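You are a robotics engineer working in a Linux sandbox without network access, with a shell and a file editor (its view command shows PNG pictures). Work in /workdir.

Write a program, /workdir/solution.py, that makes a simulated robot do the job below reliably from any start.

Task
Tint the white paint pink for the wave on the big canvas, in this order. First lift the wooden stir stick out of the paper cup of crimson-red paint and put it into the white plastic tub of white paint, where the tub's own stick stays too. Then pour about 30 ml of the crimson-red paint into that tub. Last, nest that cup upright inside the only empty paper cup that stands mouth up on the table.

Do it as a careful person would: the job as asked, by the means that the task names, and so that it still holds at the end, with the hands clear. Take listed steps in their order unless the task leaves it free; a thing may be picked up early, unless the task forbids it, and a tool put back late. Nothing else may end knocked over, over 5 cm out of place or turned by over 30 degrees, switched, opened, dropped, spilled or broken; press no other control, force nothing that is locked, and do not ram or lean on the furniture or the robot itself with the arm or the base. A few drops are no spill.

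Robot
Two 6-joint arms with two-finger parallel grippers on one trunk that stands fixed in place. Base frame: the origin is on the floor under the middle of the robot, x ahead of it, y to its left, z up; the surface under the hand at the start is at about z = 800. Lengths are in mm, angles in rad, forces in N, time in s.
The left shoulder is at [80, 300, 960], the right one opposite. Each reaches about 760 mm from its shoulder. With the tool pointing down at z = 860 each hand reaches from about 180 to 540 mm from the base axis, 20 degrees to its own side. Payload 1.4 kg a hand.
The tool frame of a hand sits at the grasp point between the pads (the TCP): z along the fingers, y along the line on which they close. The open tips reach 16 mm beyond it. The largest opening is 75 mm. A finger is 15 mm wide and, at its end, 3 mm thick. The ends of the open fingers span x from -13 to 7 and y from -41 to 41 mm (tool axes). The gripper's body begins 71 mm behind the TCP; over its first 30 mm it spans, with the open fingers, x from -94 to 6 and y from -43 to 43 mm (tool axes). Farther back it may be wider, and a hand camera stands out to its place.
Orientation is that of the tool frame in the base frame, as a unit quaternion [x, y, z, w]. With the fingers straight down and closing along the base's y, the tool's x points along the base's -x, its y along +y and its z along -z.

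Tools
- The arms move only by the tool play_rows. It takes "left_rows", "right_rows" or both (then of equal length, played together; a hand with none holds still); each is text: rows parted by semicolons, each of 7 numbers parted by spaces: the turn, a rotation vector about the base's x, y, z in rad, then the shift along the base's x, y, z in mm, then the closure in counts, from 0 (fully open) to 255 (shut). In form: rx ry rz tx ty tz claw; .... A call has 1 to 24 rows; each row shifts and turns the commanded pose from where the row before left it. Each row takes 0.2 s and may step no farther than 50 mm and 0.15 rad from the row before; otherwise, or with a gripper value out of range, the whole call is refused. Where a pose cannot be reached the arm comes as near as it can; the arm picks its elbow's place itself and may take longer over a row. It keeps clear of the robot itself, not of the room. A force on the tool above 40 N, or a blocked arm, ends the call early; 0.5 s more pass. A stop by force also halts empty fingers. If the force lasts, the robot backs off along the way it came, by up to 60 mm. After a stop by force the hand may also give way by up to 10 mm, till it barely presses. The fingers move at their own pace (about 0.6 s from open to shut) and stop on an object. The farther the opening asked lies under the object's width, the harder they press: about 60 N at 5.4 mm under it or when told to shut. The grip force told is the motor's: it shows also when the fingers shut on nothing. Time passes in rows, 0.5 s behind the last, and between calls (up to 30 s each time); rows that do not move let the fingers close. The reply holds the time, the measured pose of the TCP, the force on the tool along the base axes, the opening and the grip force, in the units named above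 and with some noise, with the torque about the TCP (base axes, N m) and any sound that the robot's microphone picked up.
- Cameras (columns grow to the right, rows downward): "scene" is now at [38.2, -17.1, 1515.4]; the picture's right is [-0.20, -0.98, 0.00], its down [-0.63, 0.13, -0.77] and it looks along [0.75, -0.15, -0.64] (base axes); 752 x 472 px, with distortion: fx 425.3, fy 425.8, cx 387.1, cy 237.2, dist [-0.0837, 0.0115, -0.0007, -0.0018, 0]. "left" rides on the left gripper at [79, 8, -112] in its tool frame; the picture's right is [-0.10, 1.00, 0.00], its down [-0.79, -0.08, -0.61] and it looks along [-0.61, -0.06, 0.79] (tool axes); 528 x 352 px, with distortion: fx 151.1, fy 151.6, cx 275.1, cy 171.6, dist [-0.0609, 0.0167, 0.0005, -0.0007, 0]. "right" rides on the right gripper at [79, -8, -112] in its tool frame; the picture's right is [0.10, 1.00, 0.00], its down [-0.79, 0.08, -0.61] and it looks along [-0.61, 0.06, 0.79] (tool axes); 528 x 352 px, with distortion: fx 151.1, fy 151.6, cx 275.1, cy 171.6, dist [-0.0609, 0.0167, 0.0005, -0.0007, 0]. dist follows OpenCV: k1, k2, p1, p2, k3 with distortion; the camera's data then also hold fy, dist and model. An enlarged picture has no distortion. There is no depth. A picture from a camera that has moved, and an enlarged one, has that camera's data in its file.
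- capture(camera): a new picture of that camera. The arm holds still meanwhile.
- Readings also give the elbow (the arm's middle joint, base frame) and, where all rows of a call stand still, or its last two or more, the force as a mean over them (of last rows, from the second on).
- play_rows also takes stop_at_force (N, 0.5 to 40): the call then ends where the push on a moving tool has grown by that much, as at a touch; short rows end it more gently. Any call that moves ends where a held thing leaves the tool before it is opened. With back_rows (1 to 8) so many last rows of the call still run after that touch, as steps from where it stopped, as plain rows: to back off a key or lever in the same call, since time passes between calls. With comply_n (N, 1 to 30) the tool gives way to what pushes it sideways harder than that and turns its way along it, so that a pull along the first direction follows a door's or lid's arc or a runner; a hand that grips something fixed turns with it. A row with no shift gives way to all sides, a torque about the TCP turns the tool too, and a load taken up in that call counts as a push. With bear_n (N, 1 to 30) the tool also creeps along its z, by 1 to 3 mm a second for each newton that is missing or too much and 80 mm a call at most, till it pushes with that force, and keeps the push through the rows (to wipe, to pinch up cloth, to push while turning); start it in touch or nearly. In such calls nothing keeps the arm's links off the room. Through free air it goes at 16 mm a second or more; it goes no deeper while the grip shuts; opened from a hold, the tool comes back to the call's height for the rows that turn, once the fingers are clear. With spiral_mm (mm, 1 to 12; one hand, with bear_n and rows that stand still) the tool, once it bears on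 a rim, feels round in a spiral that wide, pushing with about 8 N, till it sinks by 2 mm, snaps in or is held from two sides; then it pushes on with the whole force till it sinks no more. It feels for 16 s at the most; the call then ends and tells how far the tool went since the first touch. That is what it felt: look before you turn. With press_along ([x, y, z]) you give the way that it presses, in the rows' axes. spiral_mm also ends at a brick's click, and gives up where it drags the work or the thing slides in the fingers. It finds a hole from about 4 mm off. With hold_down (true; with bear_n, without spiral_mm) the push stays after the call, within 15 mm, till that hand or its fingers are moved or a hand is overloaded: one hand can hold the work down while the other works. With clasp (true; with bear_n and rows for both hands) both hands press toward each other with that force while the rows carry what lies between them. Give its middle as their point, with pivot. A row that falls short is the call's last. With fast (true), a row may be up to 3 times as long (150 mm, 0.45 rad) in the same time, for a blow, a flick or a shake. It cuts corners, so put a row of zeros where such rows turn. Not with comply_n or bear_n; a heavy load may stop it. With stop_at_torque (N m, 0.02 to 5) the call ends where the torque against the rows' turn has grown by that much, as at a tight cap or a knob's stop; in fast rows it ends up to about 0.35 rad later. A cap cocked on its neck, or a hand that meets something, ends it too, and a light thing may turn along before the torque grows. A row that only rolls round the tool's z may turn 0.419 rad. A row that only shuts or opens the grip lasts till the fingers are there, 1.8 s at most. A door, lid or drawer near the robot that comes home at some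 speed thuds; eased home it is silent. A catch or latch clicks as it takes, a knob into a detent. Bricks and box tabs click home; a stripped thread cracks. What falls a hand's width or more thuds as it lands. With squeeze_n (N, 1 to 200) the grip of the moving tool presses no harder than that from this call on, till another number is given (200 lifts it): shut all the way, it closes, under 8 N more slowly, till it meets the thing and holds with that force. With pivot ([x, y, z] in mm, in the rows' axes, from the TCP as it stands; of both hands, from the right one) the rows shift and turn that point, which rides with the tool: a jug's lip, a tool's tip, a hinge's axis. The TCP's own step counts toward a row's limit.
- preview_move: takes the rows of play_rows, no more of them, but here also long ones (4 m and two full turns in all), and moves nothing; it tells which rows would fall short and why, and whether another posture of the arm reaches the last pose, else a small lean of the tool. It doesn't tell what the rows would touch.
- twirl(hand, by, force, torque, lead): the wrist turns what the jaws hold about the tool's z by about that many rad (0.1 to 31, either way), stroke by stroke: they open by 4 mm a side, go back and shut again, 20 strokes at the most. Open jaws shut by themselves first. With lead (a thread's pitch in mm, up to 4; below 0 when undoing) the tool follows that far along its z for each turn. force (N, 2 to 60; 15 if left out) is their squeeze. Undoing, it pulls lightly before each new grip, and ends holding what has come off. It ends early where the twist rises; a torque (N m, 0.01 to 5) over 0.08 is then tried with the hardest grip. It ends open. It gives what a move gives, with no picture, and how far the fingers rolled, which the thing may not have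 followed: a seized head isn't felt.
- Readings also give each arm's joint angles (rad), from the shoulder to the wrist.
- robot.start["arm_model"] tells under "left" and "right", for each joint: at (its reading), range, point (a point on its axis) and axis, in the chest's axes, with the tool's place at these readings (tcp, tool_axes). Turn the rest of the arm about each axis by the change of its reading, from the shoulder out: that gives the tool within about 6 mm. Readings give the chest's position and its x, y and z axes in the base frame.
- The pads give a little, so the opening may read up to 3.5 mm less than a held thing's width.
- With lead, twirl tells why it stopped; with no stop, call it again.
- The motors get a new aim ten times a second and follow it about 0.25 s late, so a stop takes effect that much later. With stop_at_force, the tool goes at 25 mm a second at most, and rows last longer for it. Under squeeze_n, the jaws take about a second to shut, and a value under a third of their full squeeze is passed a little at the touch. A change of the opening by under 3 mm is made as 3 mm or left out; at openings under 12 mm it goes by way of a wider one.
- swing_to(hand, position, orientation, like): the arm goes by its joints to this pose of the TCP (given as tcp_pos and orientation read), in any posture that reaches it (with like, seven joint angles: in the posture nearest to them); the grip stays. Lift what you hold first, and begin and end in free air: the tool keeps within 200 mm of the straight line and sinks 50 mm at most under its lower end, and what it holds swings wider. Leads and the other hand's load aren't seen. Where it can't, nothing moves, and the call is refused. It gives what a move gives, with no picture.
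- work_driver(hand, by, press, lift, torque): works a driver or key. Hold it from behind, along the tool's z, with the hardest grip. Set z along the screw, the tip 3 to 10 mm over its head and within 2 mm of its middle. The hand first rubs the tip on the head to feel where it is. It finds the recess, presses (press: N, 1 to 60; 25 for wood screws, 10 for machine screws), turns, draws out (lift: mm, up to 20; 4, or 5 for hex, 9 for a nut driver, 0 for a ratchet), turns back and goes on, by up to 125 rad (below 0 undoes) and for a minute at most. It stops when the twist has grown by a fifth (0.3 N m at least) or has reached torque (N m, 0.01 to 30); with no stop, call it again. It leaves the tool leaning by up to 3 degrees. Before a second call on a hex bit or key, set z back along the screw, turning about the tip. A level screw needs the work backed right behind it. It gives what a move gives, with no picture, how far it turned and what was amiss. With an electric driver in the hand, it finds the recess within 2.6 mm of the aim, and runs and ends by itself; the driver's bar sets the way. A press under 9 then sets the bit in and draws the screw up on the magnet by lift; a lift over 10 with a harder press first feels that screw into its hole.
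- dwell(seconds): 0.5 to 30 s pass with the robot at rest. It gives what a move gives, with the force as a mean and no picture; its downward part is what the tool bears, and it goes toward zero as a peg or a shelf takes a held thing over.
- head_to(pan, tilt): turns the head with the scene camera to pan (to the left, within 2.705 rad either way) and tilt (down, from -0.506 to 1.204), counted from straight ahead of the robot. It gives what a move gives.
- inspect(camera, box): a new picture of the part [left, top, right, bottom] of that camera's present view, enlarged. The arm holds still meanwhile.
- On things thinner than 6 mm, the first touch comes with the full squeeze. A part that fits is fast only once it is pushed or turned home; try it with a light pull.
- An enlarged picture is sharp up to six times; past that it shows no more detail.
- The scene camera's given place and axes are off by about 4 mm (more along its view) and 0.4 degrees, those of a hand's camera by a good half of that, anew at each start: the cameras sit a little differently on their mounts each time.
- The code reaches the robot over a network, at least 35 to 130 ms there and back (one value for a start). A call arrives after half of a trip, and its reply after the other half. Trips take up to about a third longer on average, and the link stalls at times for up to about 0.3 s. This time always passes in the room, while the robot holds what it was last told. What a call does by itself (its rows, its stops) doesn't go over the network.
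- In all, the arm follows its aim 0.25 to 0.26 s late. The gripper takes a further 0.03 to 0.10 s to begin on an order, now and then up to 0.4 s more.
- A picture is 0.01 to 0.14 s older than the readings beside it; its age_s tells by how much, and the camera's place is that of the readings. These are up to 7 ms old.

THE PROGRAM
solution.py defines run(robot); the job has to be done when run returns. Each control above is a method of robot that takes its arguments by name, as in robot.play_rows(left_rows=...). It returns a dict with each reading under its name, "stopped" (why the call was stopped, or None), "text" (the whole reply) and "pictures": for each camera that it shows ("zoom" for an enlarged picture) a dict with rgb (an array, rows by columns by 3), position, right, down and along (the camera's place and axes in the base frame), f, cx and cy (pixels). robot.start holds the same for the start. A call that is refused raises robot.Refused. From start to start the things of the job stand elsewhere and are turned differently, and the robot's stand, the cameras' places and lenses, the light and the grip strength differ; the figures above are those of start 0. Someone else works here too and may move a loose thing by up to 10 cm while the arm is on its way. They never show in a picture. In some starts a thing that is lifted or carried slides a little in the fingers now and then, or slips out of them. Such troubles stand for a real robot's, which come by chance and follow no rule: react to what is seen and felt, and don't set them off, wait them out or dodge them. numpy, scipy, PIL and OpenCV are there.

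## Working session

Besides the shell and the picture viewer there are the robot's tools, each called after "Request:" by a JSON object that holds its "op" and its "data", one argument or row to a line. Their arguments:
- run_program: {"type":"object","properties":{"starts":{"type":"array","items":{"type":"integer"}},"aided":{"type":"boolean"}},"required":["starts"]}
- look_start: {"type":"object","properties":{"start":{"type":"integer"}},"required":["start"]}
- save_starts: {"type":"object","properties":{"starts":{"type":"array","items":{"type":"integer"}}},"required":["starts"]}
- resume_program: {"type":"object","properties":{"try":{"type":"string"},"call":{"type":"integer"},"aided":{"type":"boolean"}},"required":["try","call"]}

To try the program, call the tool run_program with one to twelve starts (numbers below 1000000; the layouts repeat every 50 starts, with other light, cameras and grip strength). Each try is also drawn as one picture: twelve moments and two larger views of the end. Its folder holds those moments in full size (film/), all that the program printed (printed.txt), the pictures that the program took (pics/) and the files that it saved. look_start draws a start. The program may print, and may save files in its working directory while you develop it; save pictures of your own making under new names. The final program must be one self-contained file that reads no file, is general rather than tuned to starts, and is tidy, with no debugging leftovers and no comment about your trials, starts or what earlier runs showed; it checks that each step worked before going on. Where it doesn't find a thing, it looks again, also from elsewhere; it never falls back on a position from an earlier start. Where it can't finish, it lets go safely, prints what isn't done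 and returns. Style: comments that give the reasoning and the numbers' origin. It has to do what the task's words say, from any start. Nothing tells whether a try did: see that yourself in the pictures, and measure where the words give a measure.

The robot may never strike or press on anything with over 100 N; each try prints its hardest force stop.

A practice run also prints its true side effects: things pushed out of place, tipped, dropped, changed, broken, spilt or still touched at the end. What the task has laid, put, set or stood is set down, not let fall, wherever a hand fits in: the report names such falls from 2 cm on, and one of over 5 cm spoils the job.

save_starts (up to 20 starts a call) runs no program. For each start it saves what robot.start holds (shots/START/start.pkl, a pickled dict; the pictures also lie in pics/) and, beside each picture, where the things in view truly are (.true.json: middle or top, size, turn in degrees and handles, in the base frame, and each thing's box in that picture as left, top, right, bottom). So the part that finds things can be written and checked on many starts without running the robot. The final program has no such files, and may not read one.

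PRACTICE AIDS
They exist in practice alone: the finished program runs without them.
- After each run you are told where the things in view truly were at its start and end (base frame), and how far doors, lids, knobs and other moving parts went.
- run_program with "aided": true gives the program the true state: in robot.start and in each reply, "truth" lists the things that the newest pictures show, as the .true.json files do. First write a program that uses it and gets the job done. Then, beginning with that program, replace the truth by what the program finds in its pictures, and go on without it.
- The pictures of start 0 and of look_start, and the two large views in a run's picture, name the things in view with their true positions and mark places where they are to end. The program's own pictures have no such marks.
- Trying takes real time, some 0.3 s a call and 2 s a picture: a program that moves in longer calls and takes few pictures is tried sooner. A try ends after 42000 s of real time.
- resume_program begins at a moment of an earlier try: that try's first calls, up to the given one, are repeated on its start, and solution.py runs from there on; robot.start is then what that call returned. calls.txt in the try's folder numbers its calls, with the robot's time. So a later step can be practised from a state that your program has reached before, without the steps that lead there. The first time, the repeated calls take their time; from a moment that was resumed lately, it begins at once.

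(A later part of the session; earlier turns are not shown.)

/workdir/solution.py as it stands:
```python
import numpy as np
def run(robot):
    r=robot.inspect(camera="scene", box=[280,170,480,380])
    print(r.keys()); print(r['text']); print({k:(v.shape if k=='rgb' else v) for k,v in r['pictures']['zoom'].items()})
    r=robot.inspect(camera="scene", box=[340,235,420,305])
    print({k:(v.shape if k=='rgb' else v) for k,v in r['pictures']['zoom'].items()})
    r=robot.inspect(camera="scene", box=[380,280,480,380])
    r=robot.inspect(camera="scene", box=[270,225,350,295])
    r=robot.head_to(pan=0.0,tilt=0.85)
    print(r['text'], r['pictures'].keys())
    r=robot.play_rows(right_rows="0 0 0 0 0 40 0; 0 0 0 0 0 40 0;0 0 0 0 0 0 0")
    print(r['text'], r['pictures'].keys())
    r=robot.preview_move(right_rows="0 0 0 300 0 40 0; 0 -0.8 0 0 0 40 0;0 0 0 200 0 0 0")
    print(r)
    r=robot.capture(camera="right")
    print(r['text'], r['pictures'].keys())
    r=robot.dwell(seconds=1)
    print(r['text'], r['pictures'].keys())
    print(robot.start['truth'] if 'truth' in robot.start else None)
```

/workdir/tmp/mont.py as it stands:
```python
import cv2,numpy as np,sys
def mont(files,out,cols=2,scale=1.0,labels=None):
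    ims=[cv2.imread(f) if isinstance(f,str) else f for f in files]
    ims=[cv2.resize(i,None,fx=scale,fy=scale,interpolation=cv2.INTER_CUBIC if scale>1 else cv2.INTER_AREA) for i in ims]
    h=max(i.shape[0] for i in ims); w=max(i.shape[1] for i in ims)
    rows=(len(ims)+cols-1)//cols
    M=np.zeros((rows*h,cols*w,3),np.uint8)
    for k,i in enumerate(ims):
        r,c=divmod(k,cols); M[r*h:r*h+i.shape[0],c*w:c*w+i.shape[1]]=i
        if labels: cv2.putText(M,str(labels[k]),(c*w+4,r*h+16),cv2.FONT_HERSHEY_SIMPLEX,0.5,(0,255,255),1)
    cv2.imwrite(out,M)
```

View /workdir/runs/003_start0/film.png

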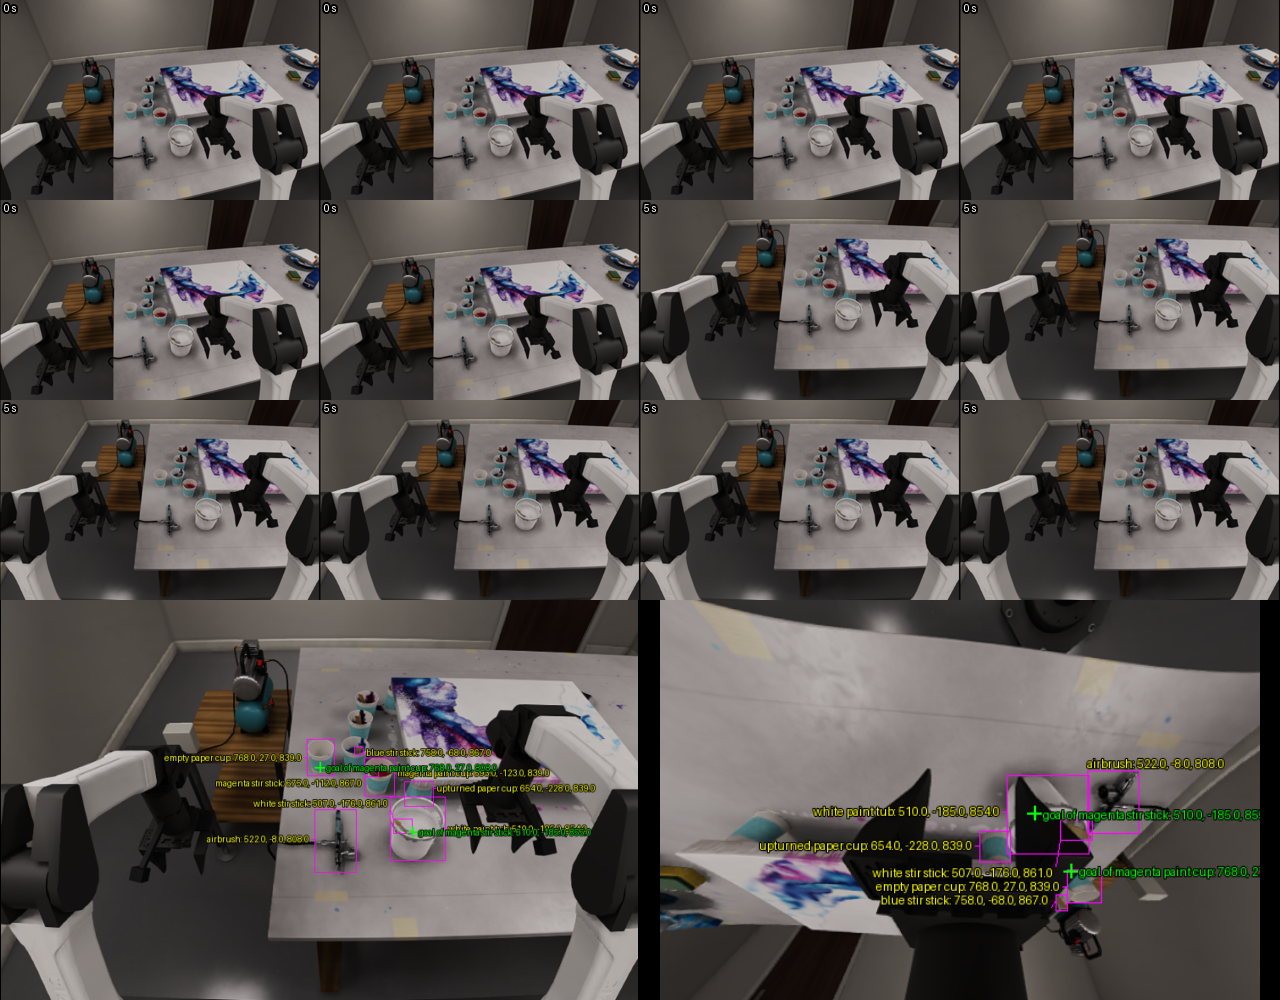

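```bash
cd /workdir; python3 -c "
import sys; sys.path.insert(0,'tmp')
from mont import *
mont([f'runs/003_start0/pics/00{i}_zoom.png' for i in (1,2,3,4)],'tmp/m.png',2,1.0)
"
```

```text
(no output)
```

View /workdir/tmp/m.png

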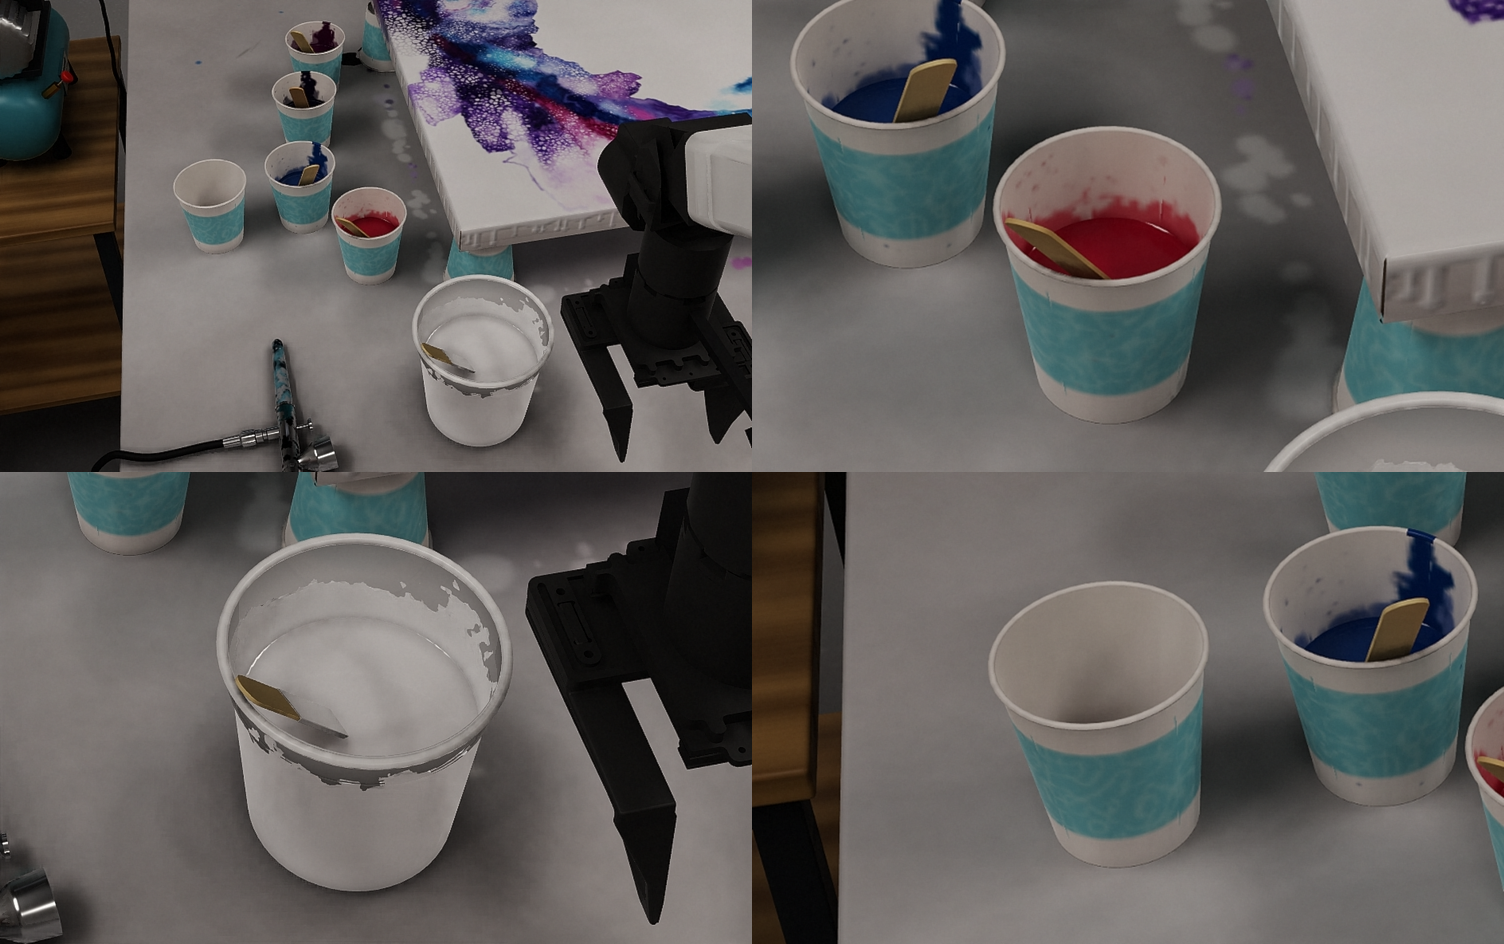

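```bash
cd /workdir; mkdir -p dev; cat > dev/kin.py <<'E'
import numpy as np, cv2, time
from scipy.spatial.transform import Rotation as Rot
from scipy.optimize import least_squares

def rotv(v):
    return cv2.Rodrigues(np.asarray(v, float).reshape(3, 1))[0]
def vrot(R):
    return Rot.from_matrix(R).as_rotvec()
def unit(v):
    v = np.asarray(v, float); return v / np.linalg.norm(v)
def tool_frame(az, pitch, roll=0.0):
    """az: heading of fingers; pitch: below horizontal"""
    z = np.array([np.cos(az) * np.cos(pitch), np.sin(az) * np.cos(pitch), -np.sin(pitch)])
    y = np.array([-np.sin(az), np.cos(az), 0.0])
    R = np.column_stack([np.cross(y, z), y, z])
    return R @ rotv([0, 0, roll])
class Kin:
    IDX = [0, 1, 3, 4, 5, 6]
    def __init__(self, start, side):
        m = start['arm_model'][side]
        c = np.array(start['chest position']); A = np.array(start['chest axes']).T
        self.at = np.array(m['at'])[self.IDX]
        self.rng = np.array(m['range'])[self.IDX]
        self.pt = np.array(m['point'])[self.IDX] @ A.T + c
        self.ax = np.array([unit(A @ a) for a in np.array(m['axis'])[self.IDX]])
        self.p0 = A @ np.array(m['tcp']) + c
        u, _, vt = np.linalg.svd(A @ np.array(m['tool_axes']).T); self.R0 = u @ vt
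    def fk(self, q, full=False):
        R = np.eye(3); t = np.zeros(3); P = []; W = []
        for i in range(6):
            P.append(R @ self.pt[i] + t); W.append(R @ self.ax[i])
            Ri = rotv(self.ax[i] * (q[i] - self.at[i]))
            t = t + R @ (self.pt[i] - Ri @ self.pt[i]); R = R @ Ri
        p = R @ self.p0 + t
        if full: return p, R @ self.R0, np.array(P), np.array(W)
        return p, R @ self.R0
    def ik(self, p, R, q=None, iters=60):
        q = self.at.copy() if q is None else np.array(q, float)
        lo = self.rng[:, 0] + 0.02; hi = self.rng[:, 1] - 0.02
        lo[2] = 0.26
        for k in range(iters):
            pc, Rc, P, W = self.fk(q, True)
            e = np.r_[p - pc, 200 * cv2.Rodrigues(R @ Rc.T)[0].ravel()]
            if np.linalg.norm(e) < 0.05: break
            J = np.vstack([np.cross(W, pc - P).T, 200 * W.T])
            d = np.linalg.solve(J.T @ J + 30 * np.eye(6), J.T @ e)
            q = np.clip(q + d * min(1, 0.4 / np.abs(d).max()), lo, hi)
        return q, np.linalg.norm(e)
E
cat > tmp/reach.py <<'E'
import sys,pickle; sys.path.insert(0,'dev')
from kin import *
st=pickle.load(open('shots/0/start.pkl','rb'))
K={s:Kin(st,s) for s in('left','right')}
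print(K['right'].fk(np.array([-0.005, 0.44, 1.372, 1.346, 1.578, -0.003]))[0])
d=np.radians
for name,side,xy,z in [('red',s,c,862) for c in [(743,-73),(693,-123),(693,-73),(693,-23)] for s in ('left','right')]+[('empty','left',c,890) for c in [(811,124),(801,110),(768,27),(770,107)]]:
    print(name,side,xy)
    for th in (10,15,20,25,30,35,45):
        row=[]
        for az in (-40,-30,-20,-10,0,10,20):
            R=tool_frame(d(az),d(th)); h=np.array([np.cos(d(az)),np.sin(d(az)),0])
            q,e=K[side].ik(np.array([*xy,z])-5*h,R)
            row.append('%5.0f'%-e if e>0.5 else ' q%3.0f'%np.degrees(q[2]-0.24))
        print('   th',th,''.join(row))
E
python3 tmp/reach.py
```

```text
[ 396.52244318 -302.95237818  959.08554754]
red left (743, -73)
   th 10   -35  -60 -211  -32 -129 -230 -351
   th 15   -33  -31  -32  -39  -51 -140 -367
   th 20   -67 -216 -250  -74 -153 -252 -391
   th 25  -284 -285  -69 -253 -209 -364 -509
   th 30  -200 -165 -190 -251 -360 -499 -513
   th 35  -367 -343 -360 -411 -496 -508 -519
   th 45  -512 -510 -511 -514 -519 -526 -533
red right (743, -73)
   th 10  -258  -25 q 17 q 36 q 45 q 50 q 51
   th 15  -264  -77  -28 q 30 q 40 q 45 q 47
   th 20  -307 -137  -17 q 20 q 33 q 39 q 40
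   th 25  -416 -223 -204  -54 q 21 q 29 q 31
   th 30  -419 -308 -243 -194  -63 q 10 q 14
   th 35  -424 -408 -278 -238 -203 -185  -21
   th 45  -438 -427 -416 -407 -399 -306 -295
red left (693, -123)
   th 10  q 19 q 20 q 12  -18 -172 -188 -336
   th 15   -19   -3   -8  -27 -203 -281 -340
   th 20   -85 -193  -41 -105 -170 -325 -390
   th 25   -91 -210  -41  -86 -225 -349 -487
   th 30   -94  -90 -120 -188 -332 -475 -490
   th 35  -232 -227 -263 -347 -470 -483 -495
   th 45  -479 -479 -481 -486 -492 -500 -508
red right (693, -123)
   th 10  q 33 q 51 q 62 q 69 q 74 q 77 q 77
   th 15  q 24 q 46 q 58 q 66 q 71 q 74 q 74
   th 20    -2 q 40 q 54 q 62 q 67 q 70 q 70
   th 25   -86 q 32 q 47 q 56 q 62 q 65 q 65
   th 30  -125 q 19 q 39 q 49 q 55 q 58 q 58
   th 35  -204  -59 q 28 q 40 q 47 q 50 q 50
   th 45  -305 -227 -127  -32 q 18 q 24 q 24
red left (693, -73)
   th 10  q 41 q 43 q 40 q 34 q 18 -122 -253
   th 15  q 35 q 37 q 35 q 27  -18  -39 -266
   th 20  q 26 q 29 q 26 q 14  -17  -96 -292
   th 25  q  7 q 14 q  5  -21  -53 -162 -323
   th 30  -193 -193 -196 -209 -136 -281 -435
   th 35  -233 -226 -234 -153 -256 -426 -441
   th 45  -427 -425 -427 -432 -439 -448 -458
red right (693, -73)
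   th 10   -67 q 35 q 50 q 60 q 67 q 70 q 72
   th 15  -120 q 28 q 46 q 57 q 63 q 67 q 68
   th 20  -148 q 16 q 40 q 52 q 59 q 63 q 64
   th 25  -214  -61 q 32 q 45 q 53 q 57 q 58
   th 30  -276  -89 q 18 q 37 q 45 q 50 q 51
   th 35  -328 -184  -71 q 24 q 35 q 40 q 42
   th 45  -346 -329 -245 -190 -101  -55  -37
red left (693, -23)
   th 10  q 53 q 55 q 55 q 51 q 43 q 30  -66
   th 15  q 49 q 51 q 51 q 47 q 38 q 23  -19
   th 20  q 43 q 46 q 45 q 40 q 31 q  3  -76
   th 25  q 34 q 37 q 37 q 31 q 18  -37 -147
   th 30  q 20 q 25 q 24 q 16  -75  -89 -258
   th 35   -81  -48  -58 -141 -203 -188 -387
   th 45  -269 -246 -252 -285 -386 -396 -408
red right (693, -23)
   th 10  -209  -56 q 33 q 48 q 56 q 62 q 64
   th 15  -236  -62 q 27 q 43 q 53 q 58 q 61
   th 20  -284 -101 q 14 q 37 q 47 q 53 q 56
   th 25  -367 -175  -72 q 27 q 40 q 46 q 49
   th 30  -371 -257  -76 q  8 q 29 q 37 q 41
   th 35  -376 -356 -172 -142 q  8 q 24 q 28
   th 45  -390 -376 -362 -297 -233 -208 -196
empty left (811, 124)
   th 10  -103  -11  -60  -35   -7  -65 -228
   th 15   -48 -220 -210 -208 -219 -186 -285
   th 20  -271 -253  -69 -217  -37 -262 -293
   th 25  -316 -288 -256 -257 -260 -304 -277
   th 30  -345 -240 -298 -295 -318 -296 -413
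   th 35  -482 -446 -357 -352 -379 -478 -488
   th 45  -506 -501 -499 -498 -500 -504 -510
empty left (801, 110)
   th 10   -28  -46 q 14 q 15  -32  -44  -39
   th 15  -122  -16 -108 -101  -20  -42 -199
   th 20  -255  -47 -199 -211 -152 -252 -296
   th 25  -294 -237 -211 -209 -229 -290 -260
   th 30  -283 -297 -292 -291 -293 -268 -382
   th 35  -468 -354 -318 -313 -349 -467 -478
   th 45  -494 -489 -487 -486 -489 -493 -500
empty left (768, 27)
   th 10    -7 q 21 q 24 q 19  -45  -67 -223
   th 15   -23  -16 q  9  -35 -162 -119 -126
   th 20  -165  -24 -194  -98 -200 -265 -222
   th 25  -228 -200 -190 -204 -262 -210 -333
   th 30  -288 -273 -254 -277 -299 -324 -466
   th 35  -340 -278 -258 -291 -354 -462 -474
   th 45  -479 -476 -475 -476 -480 -486 -494
empty left (770, 107)
   th 10  q 28 q 37 q 41 q 41 q 37 q 27  -50
   th 15  q 17 q 30 q 35 q 35 q 30 q 17  -17
   th 20   -62 q 18 q 25 q 25 q 18  -66 -207
   th 25  -196  -63  -21  -23  -49 -197 -244
   th 30  -239 -208 -195 -196 -209 -241 -233
   th 35  -291 -261 -245 -245 -262 -290 -391
   th 45  -438 -432 -429 -429 -433 -438 -446
```

```bash
cd /workdir; cat > dev/arm0.py <<'E'
def project(cam, P):
    P = np.asarray(P, float) - cam['position']
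    z = P @ cam['along']; x = P @ cam['right'] / z; y = P @ cam['down'] / z
    if 'dist' in cam:
        k1, k2, p1, p2, k3 = cam['dist']; r2 = x * x + y * y
        s = 1 + r2 * (k1 + r2 * (k2 + r2 * k3))
        x, y = x * s + 2 * p1 * x * y + p2 * (r2 + 2 * x * x), y * s + p1 * (r2 + 2 * y * y) + 2 * p2 * x * y
    return np.stack([cam['cx'] + cam['f'] * x, cam['cy'] + cam.get('fy', cam['f']) * y], -1)
class Arm:
    def __init__(self, robot, side):
        self.robot, self.side = robot, side
        self.kin = Kin(robot.start, side)
        self.read(robot.start); self.cp, self.cR = self.p.copy(), self.R.copy(); self.claw = 0
    def read(self, r):
        s = self.side; self.last = r
        self.p = np.array(r[s + '_tcp_pos']); self.R = Rot.from_quat(r[s + '_orientation']).as_matrix()
        self.q = np.array(r[s + '_joint angles'])[Kin.IDX]
        self.w = r[s + '_gripper_width']; self.f = np.array(r[s + '_force']); self.ff = r[s + '_finger_force']
    def rows(self, rows, **kw):
        for i in range(0, len(rows), 24):
            t = '; '.join(' '.join('%.4f' % v for v in r[:6]) + ' %d' % r[6] for r in rows[i:i + 24])
            r = self.robot.play_rows(**{self.side + '_rows': t}, **kw); self.read(r)
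            if r['stopped']: print('STOP', r['stopped']); break
        return r
    def go(self, p, R=None, step=30, turn=0.1, claw=None, **kw):
        R = self.cR if R is None else R; p = np.array(p, float)
        if claw is not None: self.claw = claw
        d = p - self.cp; v = vrot(R @ self.cR.T)
        n = max(1, int(np.ceil(max(np.linalg.norm(d) / step, np.linalg.norm(v) / turn))))
        r = self.rows([[*(v / n), *(d / n), self.claw]] * n, **kw)
        self.cp, self.cR = p, R
        extra = {k: v for k, v in r.items() if not k.startswith(('left_', 'right_', 'chest', 'head', 'time', 'text', 'truth', 'pictures', 'stopped')) and 'allow' not in k}
        print(self.side, 't', r['time'], 'cmd', p.round(1), 'err', (self.p - p).round(1), 'rot', np.degrees(vrot(self.R @ R.T)).round(1), 'q', self.q.round(2), 'f', self.f, 'w', self.w, self.ff, extra)
        return r
def zoom_at(robot, cam, name, P, half):
    u, v = project(cam, P); 
    return robot.inspect(camera=name, box=[int(u - half * 1.59), int(v - half), int(u + half * 1.59), int(v + half)])['pictures']['zoom']
E
cat > dev/e1.py <<'E'
def run(robot):
    d=np.radians
    Rr=Arm(robot,'right'); L=Arm(robot,'left')
    robot.head_to(pan=0.0,tilt=0.75)
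    Rr.go([397,-303,1000])
    Rr.go([520,-200,1050],tool_frame(d(10),d(25)))
    Rr.go([520,-100,1050],tool_frame(d(70),d(10),d(-90)))
    cam=robot.capture(camera='scene')['pictures']['scene']
    zoom_at(robot,cam,'scene',Rr.p-Rr.R[:,2]*70,75)
    Rr.go(Rr.cp,claw=255); Rr.go(Rr.cp,claw=255)
    zoom_at(robot,cam,'scene',Rr.p-Rr.R[:,2]*70,75)
    Rr.go([520,-100,1050],tool_frame(d(70),d(10),d(0)))
    zoom_at(robot,cam,'scene',Rr.p-Rr.R[:,2]*70,75)
    robot.capture(camera='right')
    Rr.go(Rr.cp,claw=0); Rr.go(Rr.cp,claw=0)
    zoom_at(robot,cam,'scene',Rr.p-Rr.R[:,2]*70,75)
    robot.capture(camera='right')
    robot.inspect(camera='right',box=[180,110,370,240])
    Rr.go([520,-100,1050],tool_frame(d(70),d(10),d(50)))
    zoom_at(robot,cam,'scene',Rr.p-Rr.R[:,2]*70,75)
    Rr.go([520,-100,1050],tool_frame(d(70),d(10),d(-50)))
    zoom_at(robot,cam,'scene',Rr.p-Rr.R[:,2]*70,75)
    Rr.go([520,-200,1050],tool_frame(d(10),d(25)))
    Rr.go([690,-100,1000],tool_frame(d(0),d(25)))
    Rr.go([730,-80,1000],tool_frame(d(0),d(15)))
    Rr.go([730,-80,1000],tool_frame(d(0),d(15)))
    robot.capture(camera='scene');robot.capture(camera='right')
    Rr.go([520,-200,1050],tool_frame(d(10),d(25)))
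    L.go([397,300,1000])
    L.go([600,200,1000],tool_frame(d(-15),d(20)))
    L.go([760,130,960],tool_frame(d(-15),d(12)))
    L.go([780,125,960],tool_frame(d(-15),d(12)))
    L.go([800,125,960],tool_frame(d(-15),d(12)))
    L.go([820,125,960],tool_frame(d(-15),d(12)))
    robot.capture(camera='scene');robot.capture(camera='left')
    L.go([760,130,960],tool_frame(d(-15),d(12)))
E
cat dev/kin.py dev/arm0.py dev/e1.py > solution.py
```

```text
(no output)
```

Request:
{"op": "run_program", "data": {
  "starts": [20]
}}

```text
start 20: the program ran to its end; ended at 48 s after 37 calls; force stops 0; side effects: none; picture: runs/004_start20/film.png
truly, at the start (base frame, mm): magenta stir stick middle [725.0, -62.0, 867.0], turned 148.0 degrees; white paint tub middle [560.0, -135.0, 854.0], turned 90.0 degrees; magenta paint cup middle [743.0, -73.0, 839.0], turned 90.0 degrees; empty paper cup middle [770.0, 107.0, 839.0], turned -68.0 degrees; white stir stick middle [557.0, -126.0, 861.0], turned 109.0 degrees; airbrush middle [572.0, 42.0, 808.0], turned 179.0 degrees; upturned paper cup middle [704.0, -178.0, 839.0], turned -50.0 degrees
truly, at the end (base frame, mm): magenta stir stick middle [725.0, -62.0, 867.0], turned 148.0 degrees; white paint tub middle [560.0, -135.0, 854.0], turned 90.0 degrees; magenta paint cup middle [743.0, -73.0, 839.0], turned 90.0 degrees; empty paper cup middle [770.0, 107.0, 839.0], turned -68.0 degrees; blue stir stick middle [808.0, -18.0, 867.0], turned -173.0 degrees; white stir stick middle [557.0, -126.0, 861.0], turned 109.0 degrees; blue paint cup middle [829.0, -16.0, 839.0], turned 90.0 degrees; airbrush middle [572.0, 42.0, 808.0], turned 179.0 degrees; violet stir stick middle [934.0, -32.0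, 867.0], turned 167.0 degrees; airbrush trigger middle [562.0, 15.0, 811.0], slid to -0.0 (shut 0.0, open 3.0); upturned paper cup middle [704.0, -178.0, 839.0], turned -50.0 degrees; violet paint cup middle [955.0, -37.0, 839.0], turned 90.0 degrees; purple stir stick middle [1039.0, -55.0, 866.0], turned 154.0 degrees; purple paint cup middle [1059.0, -64.0, 839.0], turned 90.0 degrees
truly, parts that move: airbrush trigger slides from 0 (shut) to 3 (open) mm: -0 at the start, -0 to -0 on the way, -0 at the end
 74.8 0.1 {}
right t 19.4 cmd [ 520. -100. 1050.] err [-2.6  1.6  2.5] rot [ 0.2 -0.1 -0.1] q [ 0.13  0.28  1.78 -0.14  0.51 -0.31] f [-5.1  0.  -1.1] w 74.8 0.1 {}
right t 22.1 cmd [ 520. -100. 1050.] err [-3.3  1.7  0.7] rot [-0.1  0.1 -0.1] q [ 0.09  0.4   1.68 -0.12  0.48  0.52] f [-2.6  0.6 -0.1] w 74.8 0.0 {}
right t 26.4 cmd [ 520. -100. 1050.] err [ 0.   0.1 -3.7] rot [0.4 1.5 0.1] q [ 0.16  0.21  1.96 -0.25  0.53 -1.15] f [4.5 0.5 0.6] w 74.8 0.1 {}
right t 30.4 cmd [ 520. -200. 1050.] err [-2.1 -0.1  2. ] rot [ 0.  -0.8 -0.1] q [ 0.23 -0.01  1.95  0.05  1.62  0.02] f [-5.6 -1.6 -4.2] w 74.8 0.1 {}
right t 32.4 cmd [ 690. -100. 1000.] err [-1.1 -0.1  7.9] rot [ 0.2 -0.9  0.3] q [0.38 0.83 0.94 0.25 1.91 0.16] f [-13.   -5.3  -3.4] w 74.8 0.0 {}
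right t 33.5 cmd [ 730.  -80. 1000.] err [-3.4 -1.4  4.3] rot [0.3 0.2 0. ] q [0.4  0.97 0.83 0.06 1.95 0.11] f [-14.8  -6.9  -3.1] w 74.8 0.0 {}
right t 34.3 cmd [ 730.  -80. 1000.] err [-3.1 -1.6  6. ] rot [ 0.3 -0.   0.1] q [0.4  0.97 0.82 0.06 1.95 0.11] f [-9.  -3.2 -1.5] w 74.8 0.1 {}
right t 37.0 cmd [ 520. -200. 1050.] err [3.2 3.2 1.1] rot [ 0.5 -0.6 -0.5] q [0.24 0.02 1.93 0.05 1.63 0.04] f [ 1.3  1.3 -0.3] w 74.8 0.1 {}
left t 38.4 cmd [ 397.  300. 1000.] err [-1.2  0.3 -4.1] rot [ 0.1  0.3 -0.1] q [ 0.    0.43  1.24  1.47  1.58 -0.  ] f [-5.9  0.6 -4.2] w 75.0 0.0 {}
left t 41.8 cmd [ 600.  200. 1000.] err [-1.8  1.9  6.3] rot [-0.3 -0.4  0.5] q [ 0.16  0.3   1.85 -0.23  1.48 -0.03] f [3.8 0.3 1.3] w 75.0 0.0 {}
left t 43.6 cmd [760. 130. 960.] err [-1.   1.6  8.8] rot [ 0.  -0.8 -0.1] q [ 0.23  1.01  0.97 -0.21  1.54 -0.01] f [-14.1   3.9   0.2] w 75.0 0.0 {}
left t 44.4 cmd [780. 125. 960.] err [-0.7  1.   9.6] rot [ 0.1 -1.  -0.2] q [ 0.23  1.15  0.7  -0.09  1.54 -0.01] f [-16.5   3.4  -0.4] w 75.0 0.1 {}
left t 45.3 cmd [800. 125. 960.] err [-8.2 -0.5 -5.1] rot [ 0.4  0.6 -0.2] q [ 0.23  1.37  0.29  0.13  1.54 -0.01] f [-4.4  1.4  0.5] w 75.0 0.1 {'left hand out of reach, approached as far as the arm can': 'row 1 (row 1: the arm is stretched; short by 6.0 mm and 0.0 rad)'}
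left t 46.1 cmd [820. 125. 960.] err [-28.3  -0.5  -5.1] rot [ 0.5  0.8 -0.2] q [ 0.23  1.37  0.28  0.14  1.54 -0.01] f [-1.7 -0.2  0. ] w 75.0 0.0 {'left hand out of reach, approached as far as the arm can': 'row 1 (row 1: the arm is stretched; short by 21.0 mm and 0.0 rad)'}
left t 47.8 cmd [760. 130. 960.] err [-25.7   1.1 -15.2] rot [0.5 1.1 0.1] q [ 0.24  0.92  1.19 -0.31  1.55 -0.01] f [10.  -2.2 -0.6] w 75.0 0.0 {}
```

```bash
cd /workdir; head -8 runs/004_start20/printed.txt; ls runs/004_start20/pics/*.png; python3 -c "
import sys,glob; sys.path.insert(0,'tmp')
from mont import *
f=sorted(glob.glob('runs/004_start20/pics/*zoom.png'))
mont([f[i] for i in (0,1,2,3,5,6)],'tmp/m.png',2,1.0)
im=cv2.imread('tmp/m.png'); cv2.imwrite('tmp/m.png',(255*(im/255)**0.6).astype('uint8'))
"
```

```text
right t 2.7 cmd [ 397. -303. 1000.] err [-0.3  0.5 -4.5] rot [-0.1  0.3 -0.1] q [-0.01  0.43  1.24  1.47  1.56 -0.01] f [-2.8  0.4 -3. ] w 75.0 0.0 {}
right t 5.7 cmd [ 520. -200. 1050.] err [-0.1 -0.5 -3. ] rot [ 0.1  0.9 -0.1] q [0.23 0.01 1.92 0.09 1.62 0.03] f [5.9 0.1 1.9] w 75.0 0.2 {}
right t 10.5 cmd [ 520. -100. 1050.] err [-2.4  1.6  2.6] rot [ 0.3 -0.2 -0.3] q [ 0.18  0.19  2.09 -0.39  0.55 -1.85] f [-2.   0.1 -0.1] w 75.0 0.0 {}
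right t 12.0 cmd [ 520. -100. 1050.] err [-1.9  2.1  1.7] rot [0.3 0.  0.1] q [ 0.17  0.2   2.09 -0.38  0.55 -1.85] f [-1.1  1.1  1.4] w 0.0 36.0 {}
right t 12.8 cmd [ 520. -100. 1050.] err [-1.9  2.1  1.7] rot [0.3 0.  0.1] q [ 0.17  0.2   2.09 -0.38  0.55 -1.85] f [-0.7  1.   0.2] w 0.0 36.8 {}
right t 16.8 cmd [ 520. -100. 1050.] err [-2.4  1.9  2.8] rot [ 0.1 -0.4  0. ] q [ 0.13  0.28  1.78 -0.14  0.51 -0.32] f [-0.4  0.8  1.6] w 0.0 36.4 {}
right t 18.5 cmd [ 520. -100. 1050.] err [-2.6  1.6  2.4] rot [ 0.2 -0.2  0. ] q [ 0.13  0.28  1.78 -0.14  0.51 -0.31] f [-4.9  0.3 -0.9] w 74.8 0.1 {}
right t 19.4 cmd [ 520. -100. 1050.] err [-2.6  1.6  2.5] rot [ 0.2 -0.1 -0.1] q [ 0.13  0.28  1.78 -0.14  0.51 -0.31] f [-5.1  0.  -1.1] w 74.8 0.1 {}
runs/004_start20/pics/000_left.png
runs/004_start20/pics/000_right.png
runs/004_start20/pics/000_scene.png
runs/004_start20/pics/006_scene.png
runs/004_start20/pics/007_zoom.png
runs/004_start20/pics/010_zoom.png
runs/004_start20/pics/013_zoom.png
runs/004_start20/pics/014_right.png
runs/004_start20/pics/017_zoom.png
runs/004_start20/pics/018_right.png
runs/004_start20/pics/019_zoom.png
runs/004_start20/pics/022_zoom.png
runs/004_start20/pics/024_zoom.png
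runs/004_start20/pics/030_scene.png
runs/004_start20/pics/031_right.png
runs/004_start20/pics/040_scene.png
runs/004_start20/pics/041_left.png
```

View /workdir/tmp/m.png

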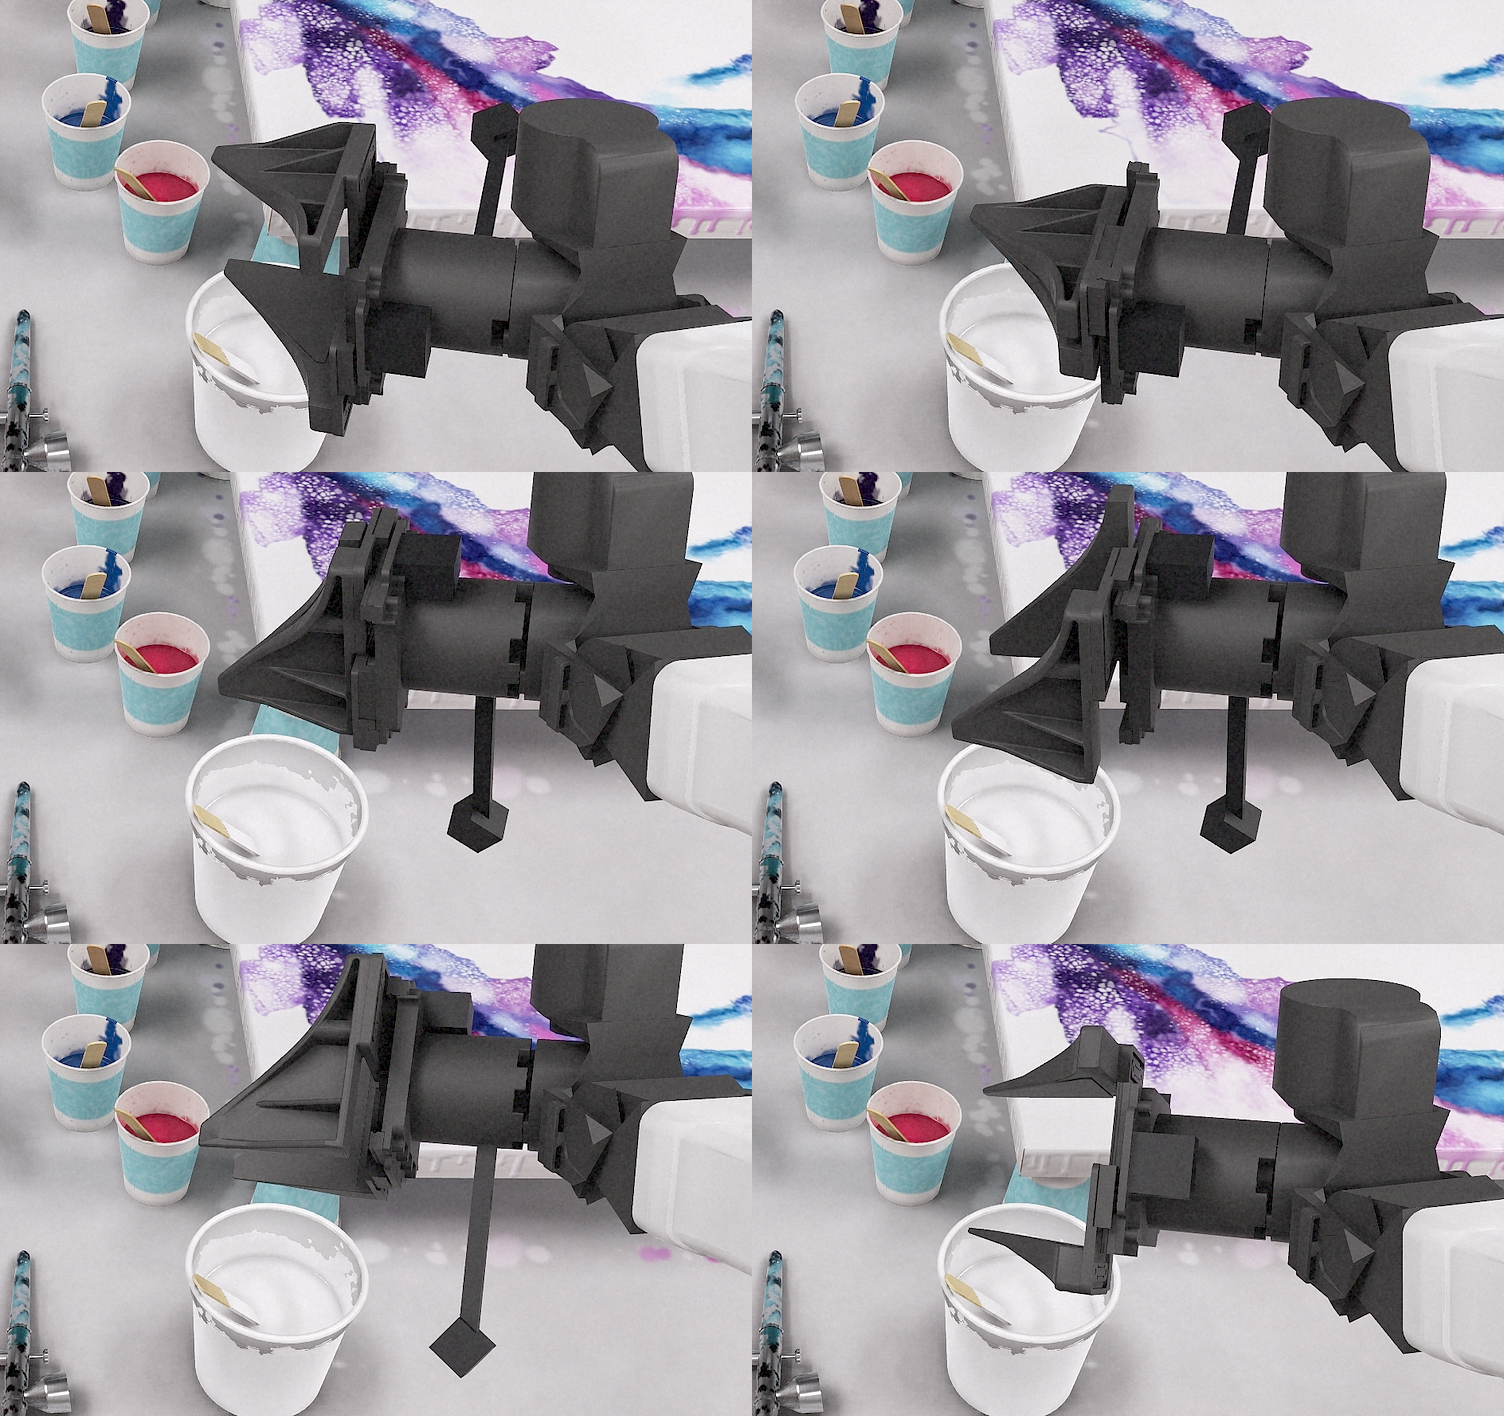

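```bash
cd /workdir; python3 -c "
import sys,glob; sys.path.insert(0,'tmp')
from mont import *
f=['runs/004_start20/pics/'+x+'.png' for x in ('018_right','019_zoom','031_right','041_left')]
mont([cv2.imread(x)[::-1,::-1].copy() for x in f],'tmp/m.png',2,1.3)
"; cat runs/004_start20/pics/019_zoom.json; echo; cat runs/004_start20/pics/018_right.json
```

```text
{"position": [482.8, -217.2, 992.5], "right": [-0.9403, 0.3257, -0.0985], "down": [-0.2354, -0.4137, 0.8794], "along": [0.2456, 0.8502, 0.4657], "f": 399.7, "cx": 263.7, "cy": 167.7, "age_s": 0.133}
{"position": [482.7, -217.2, 992.5], "right": [-0.9403, 0.3257, -0.0985], "down": [-0.2354, -0.4137, 0.8794], "along": [0.2456, 0.8502, 0.4657], "f": 151.1, "cx": 275.1, "cy": 171.6, "fy": 151.6, "dist": [-0.0609, 0.0167, 0.0005, -0.0007, 0], "model": "radial", "age_s": 0.113}
```

View /workdir/tmp/m.png

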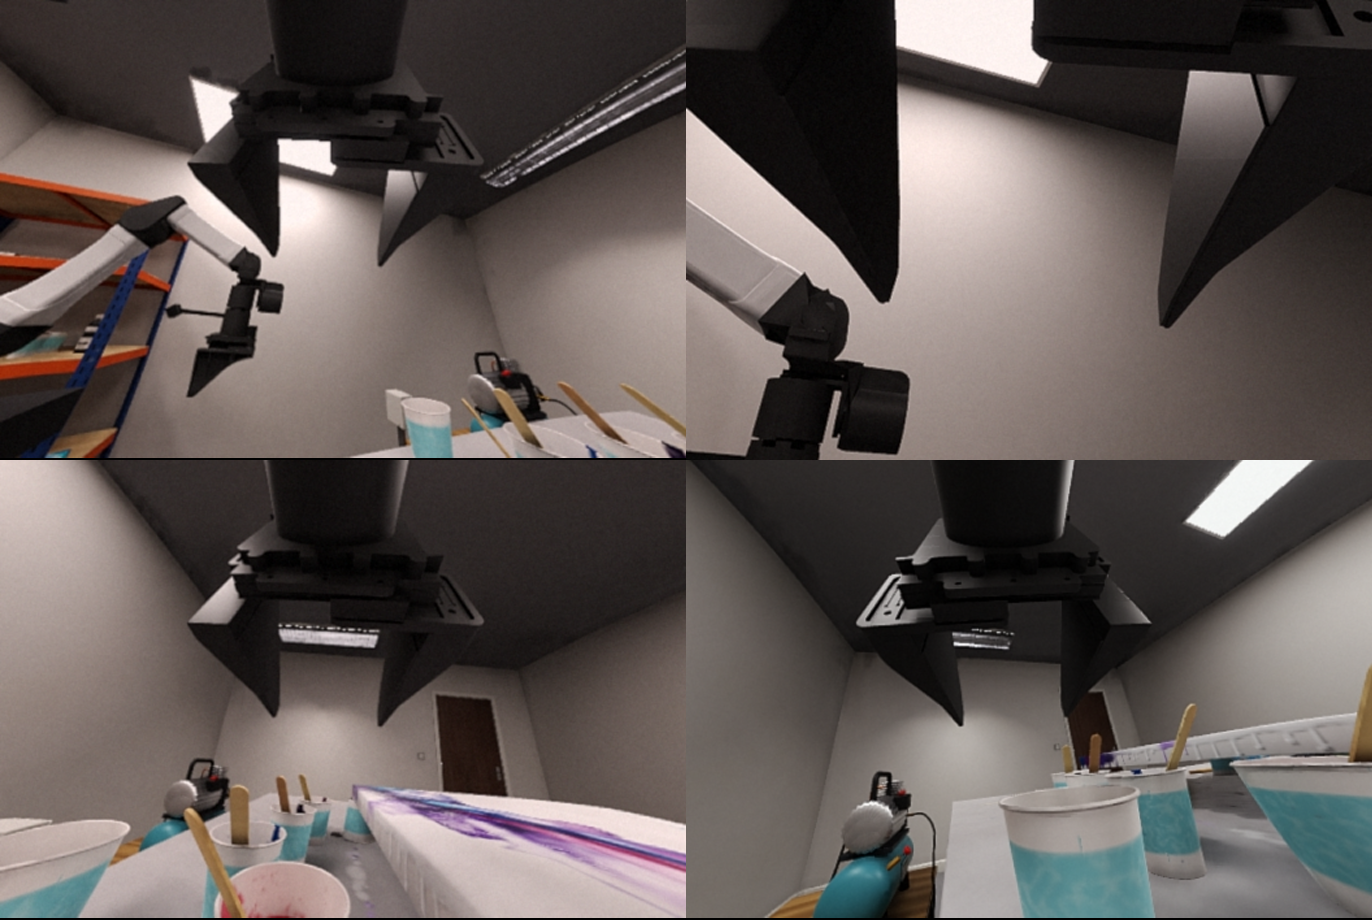

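```bash
cd /workdir; cat > tmp/util.py <<'E'
import json,cv2,numpy as np,sys,glob,pickle
sys.path.insert(0,'/workdir/tmp'); sys.path.insert(0,'/workdir/dev')
from mont import mont
def load(f):
    f=f[:-4] if f.endswith('.png') else f
    c=json.load(open(f+'.json'))
    c={k:(np.array(v) if isinstance(v,list) else v) for k,v in c.items()}
    c['rgb']=cv2.imread(f+'.png')[:,:,::-1].copy(); return c
def bgr(c,g=1.0): return (255*(c['rgb'][:,:,::-1]/255.)**g).astype('uint8').copy()
def dots(im,uv,col=(0,255,0),s=1,r=1):
    for u,v in np.reshape(uv,(-1,2)):
        if np.isfinite(u) and abs(u)<1e4 and abs(v)<1e4: cv2.circle(im,(int(round(((u+.5)*s-.5)*16)),int(round(((v+.5)*s-.5)*16))),int(r*16),col,-1,cv2.LINE_AA,4)
E
cat > tmp/hand.py <<'E'
from util import *
from kin import *
exec(open('dev/arm0.py').read())
d=np.radians
views=[('017',(70,10,0),[517.4,-98.4,1052.5],{'tipL':(953,737-472),'tipR':(992,648-472),'cube':(1231,826-472)},752),
       ('022',(70,10,50),[516.7,-98.3,1050.7],{'tipL':(200,1140-944),'cube':(462,1346-944)},0),
       ('007',(70,10,-90),[517.6,-98.4,1052.6],{'tipL':(214,150),'tipR':(226,262),'cube':(500,130)},0)]
ims=[]
for n,a,p,pts,off in views:
    c=load(f'runs/004_start20/pics/{n}_zoom'); R=tool_frame(*d(a)); p=np.array(p)
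    im=bgr(c,0.6)
    T=lambda x:project(c,np.array(x,float)@R.T+p)
    dots(im,T([[3,37.5,16],[3,-37.5,16]]),r=2)
    dots(im,T([[6,s*37.5,z] for s in(1,-1) for z in range(-70,17,10)]),(0,255,255),r=1.5)
    dots(im,T([[x,y,z] for x in(-94,6) for y in(-43,43) for z in (-71,-101)]),(255,128,0),r=2)
    dots(im,T([[79,-8,-112]]),(0,0,255),r=2)
    al=np.array([-.61,.06,.79]);ri=np.array([.1,1,0]);do=np.array([-.79,.08,-.61])
    dots(im,T([np.array([79,-8,-112])+al*a_+ri*b+do*c_ for a_ in(0,-24) for b in(-12,12) for c_ in(-12,12)]),(255,0,255),r=1.5)
    dots(im,T([[-44,0,z] for z in (-100,-166)]),(255,255,255),r=2)
    ims.append(im)
mont(ims[:2],'tmp/m.png',2,1.0)
E
PYTHONPATH=tmp python3 tmp/hand.py
```

```text
Traceback (most recent call last):
  File "/workdir/tmp/hand.py", line 1, in <module>
    from util import *
  File "/workdir/tmp/util.py", line 1, in <module>
    import json,cv2,numpy as np,sys,glob,pickle
ModuleNotFoundError: No module named 'cv2'
```

View /workdir/tmp/m.png

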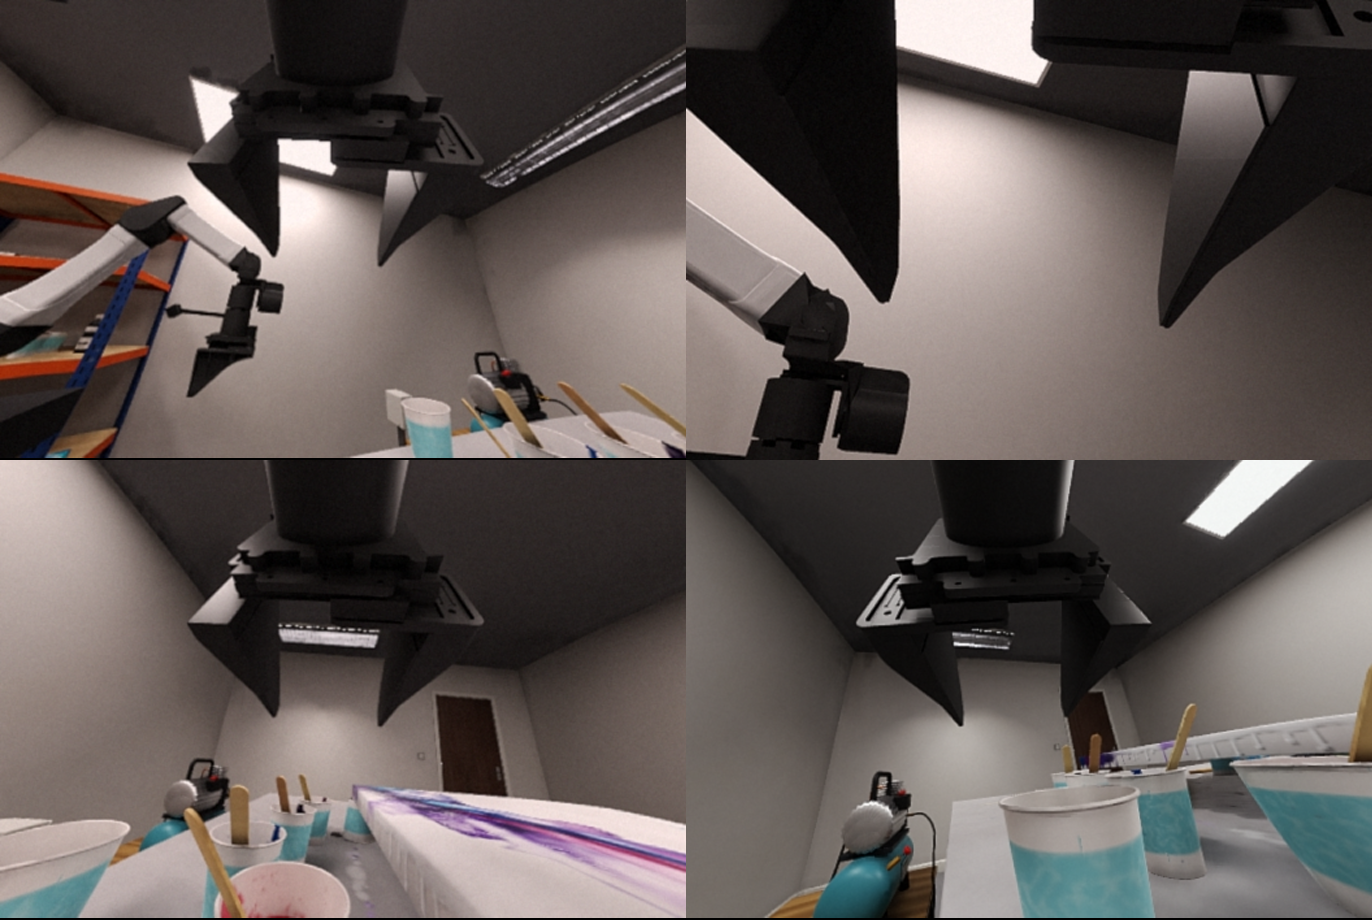

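```bash
cd /workdir; python3 tmp/hand.py
```

```text
(no output)
```

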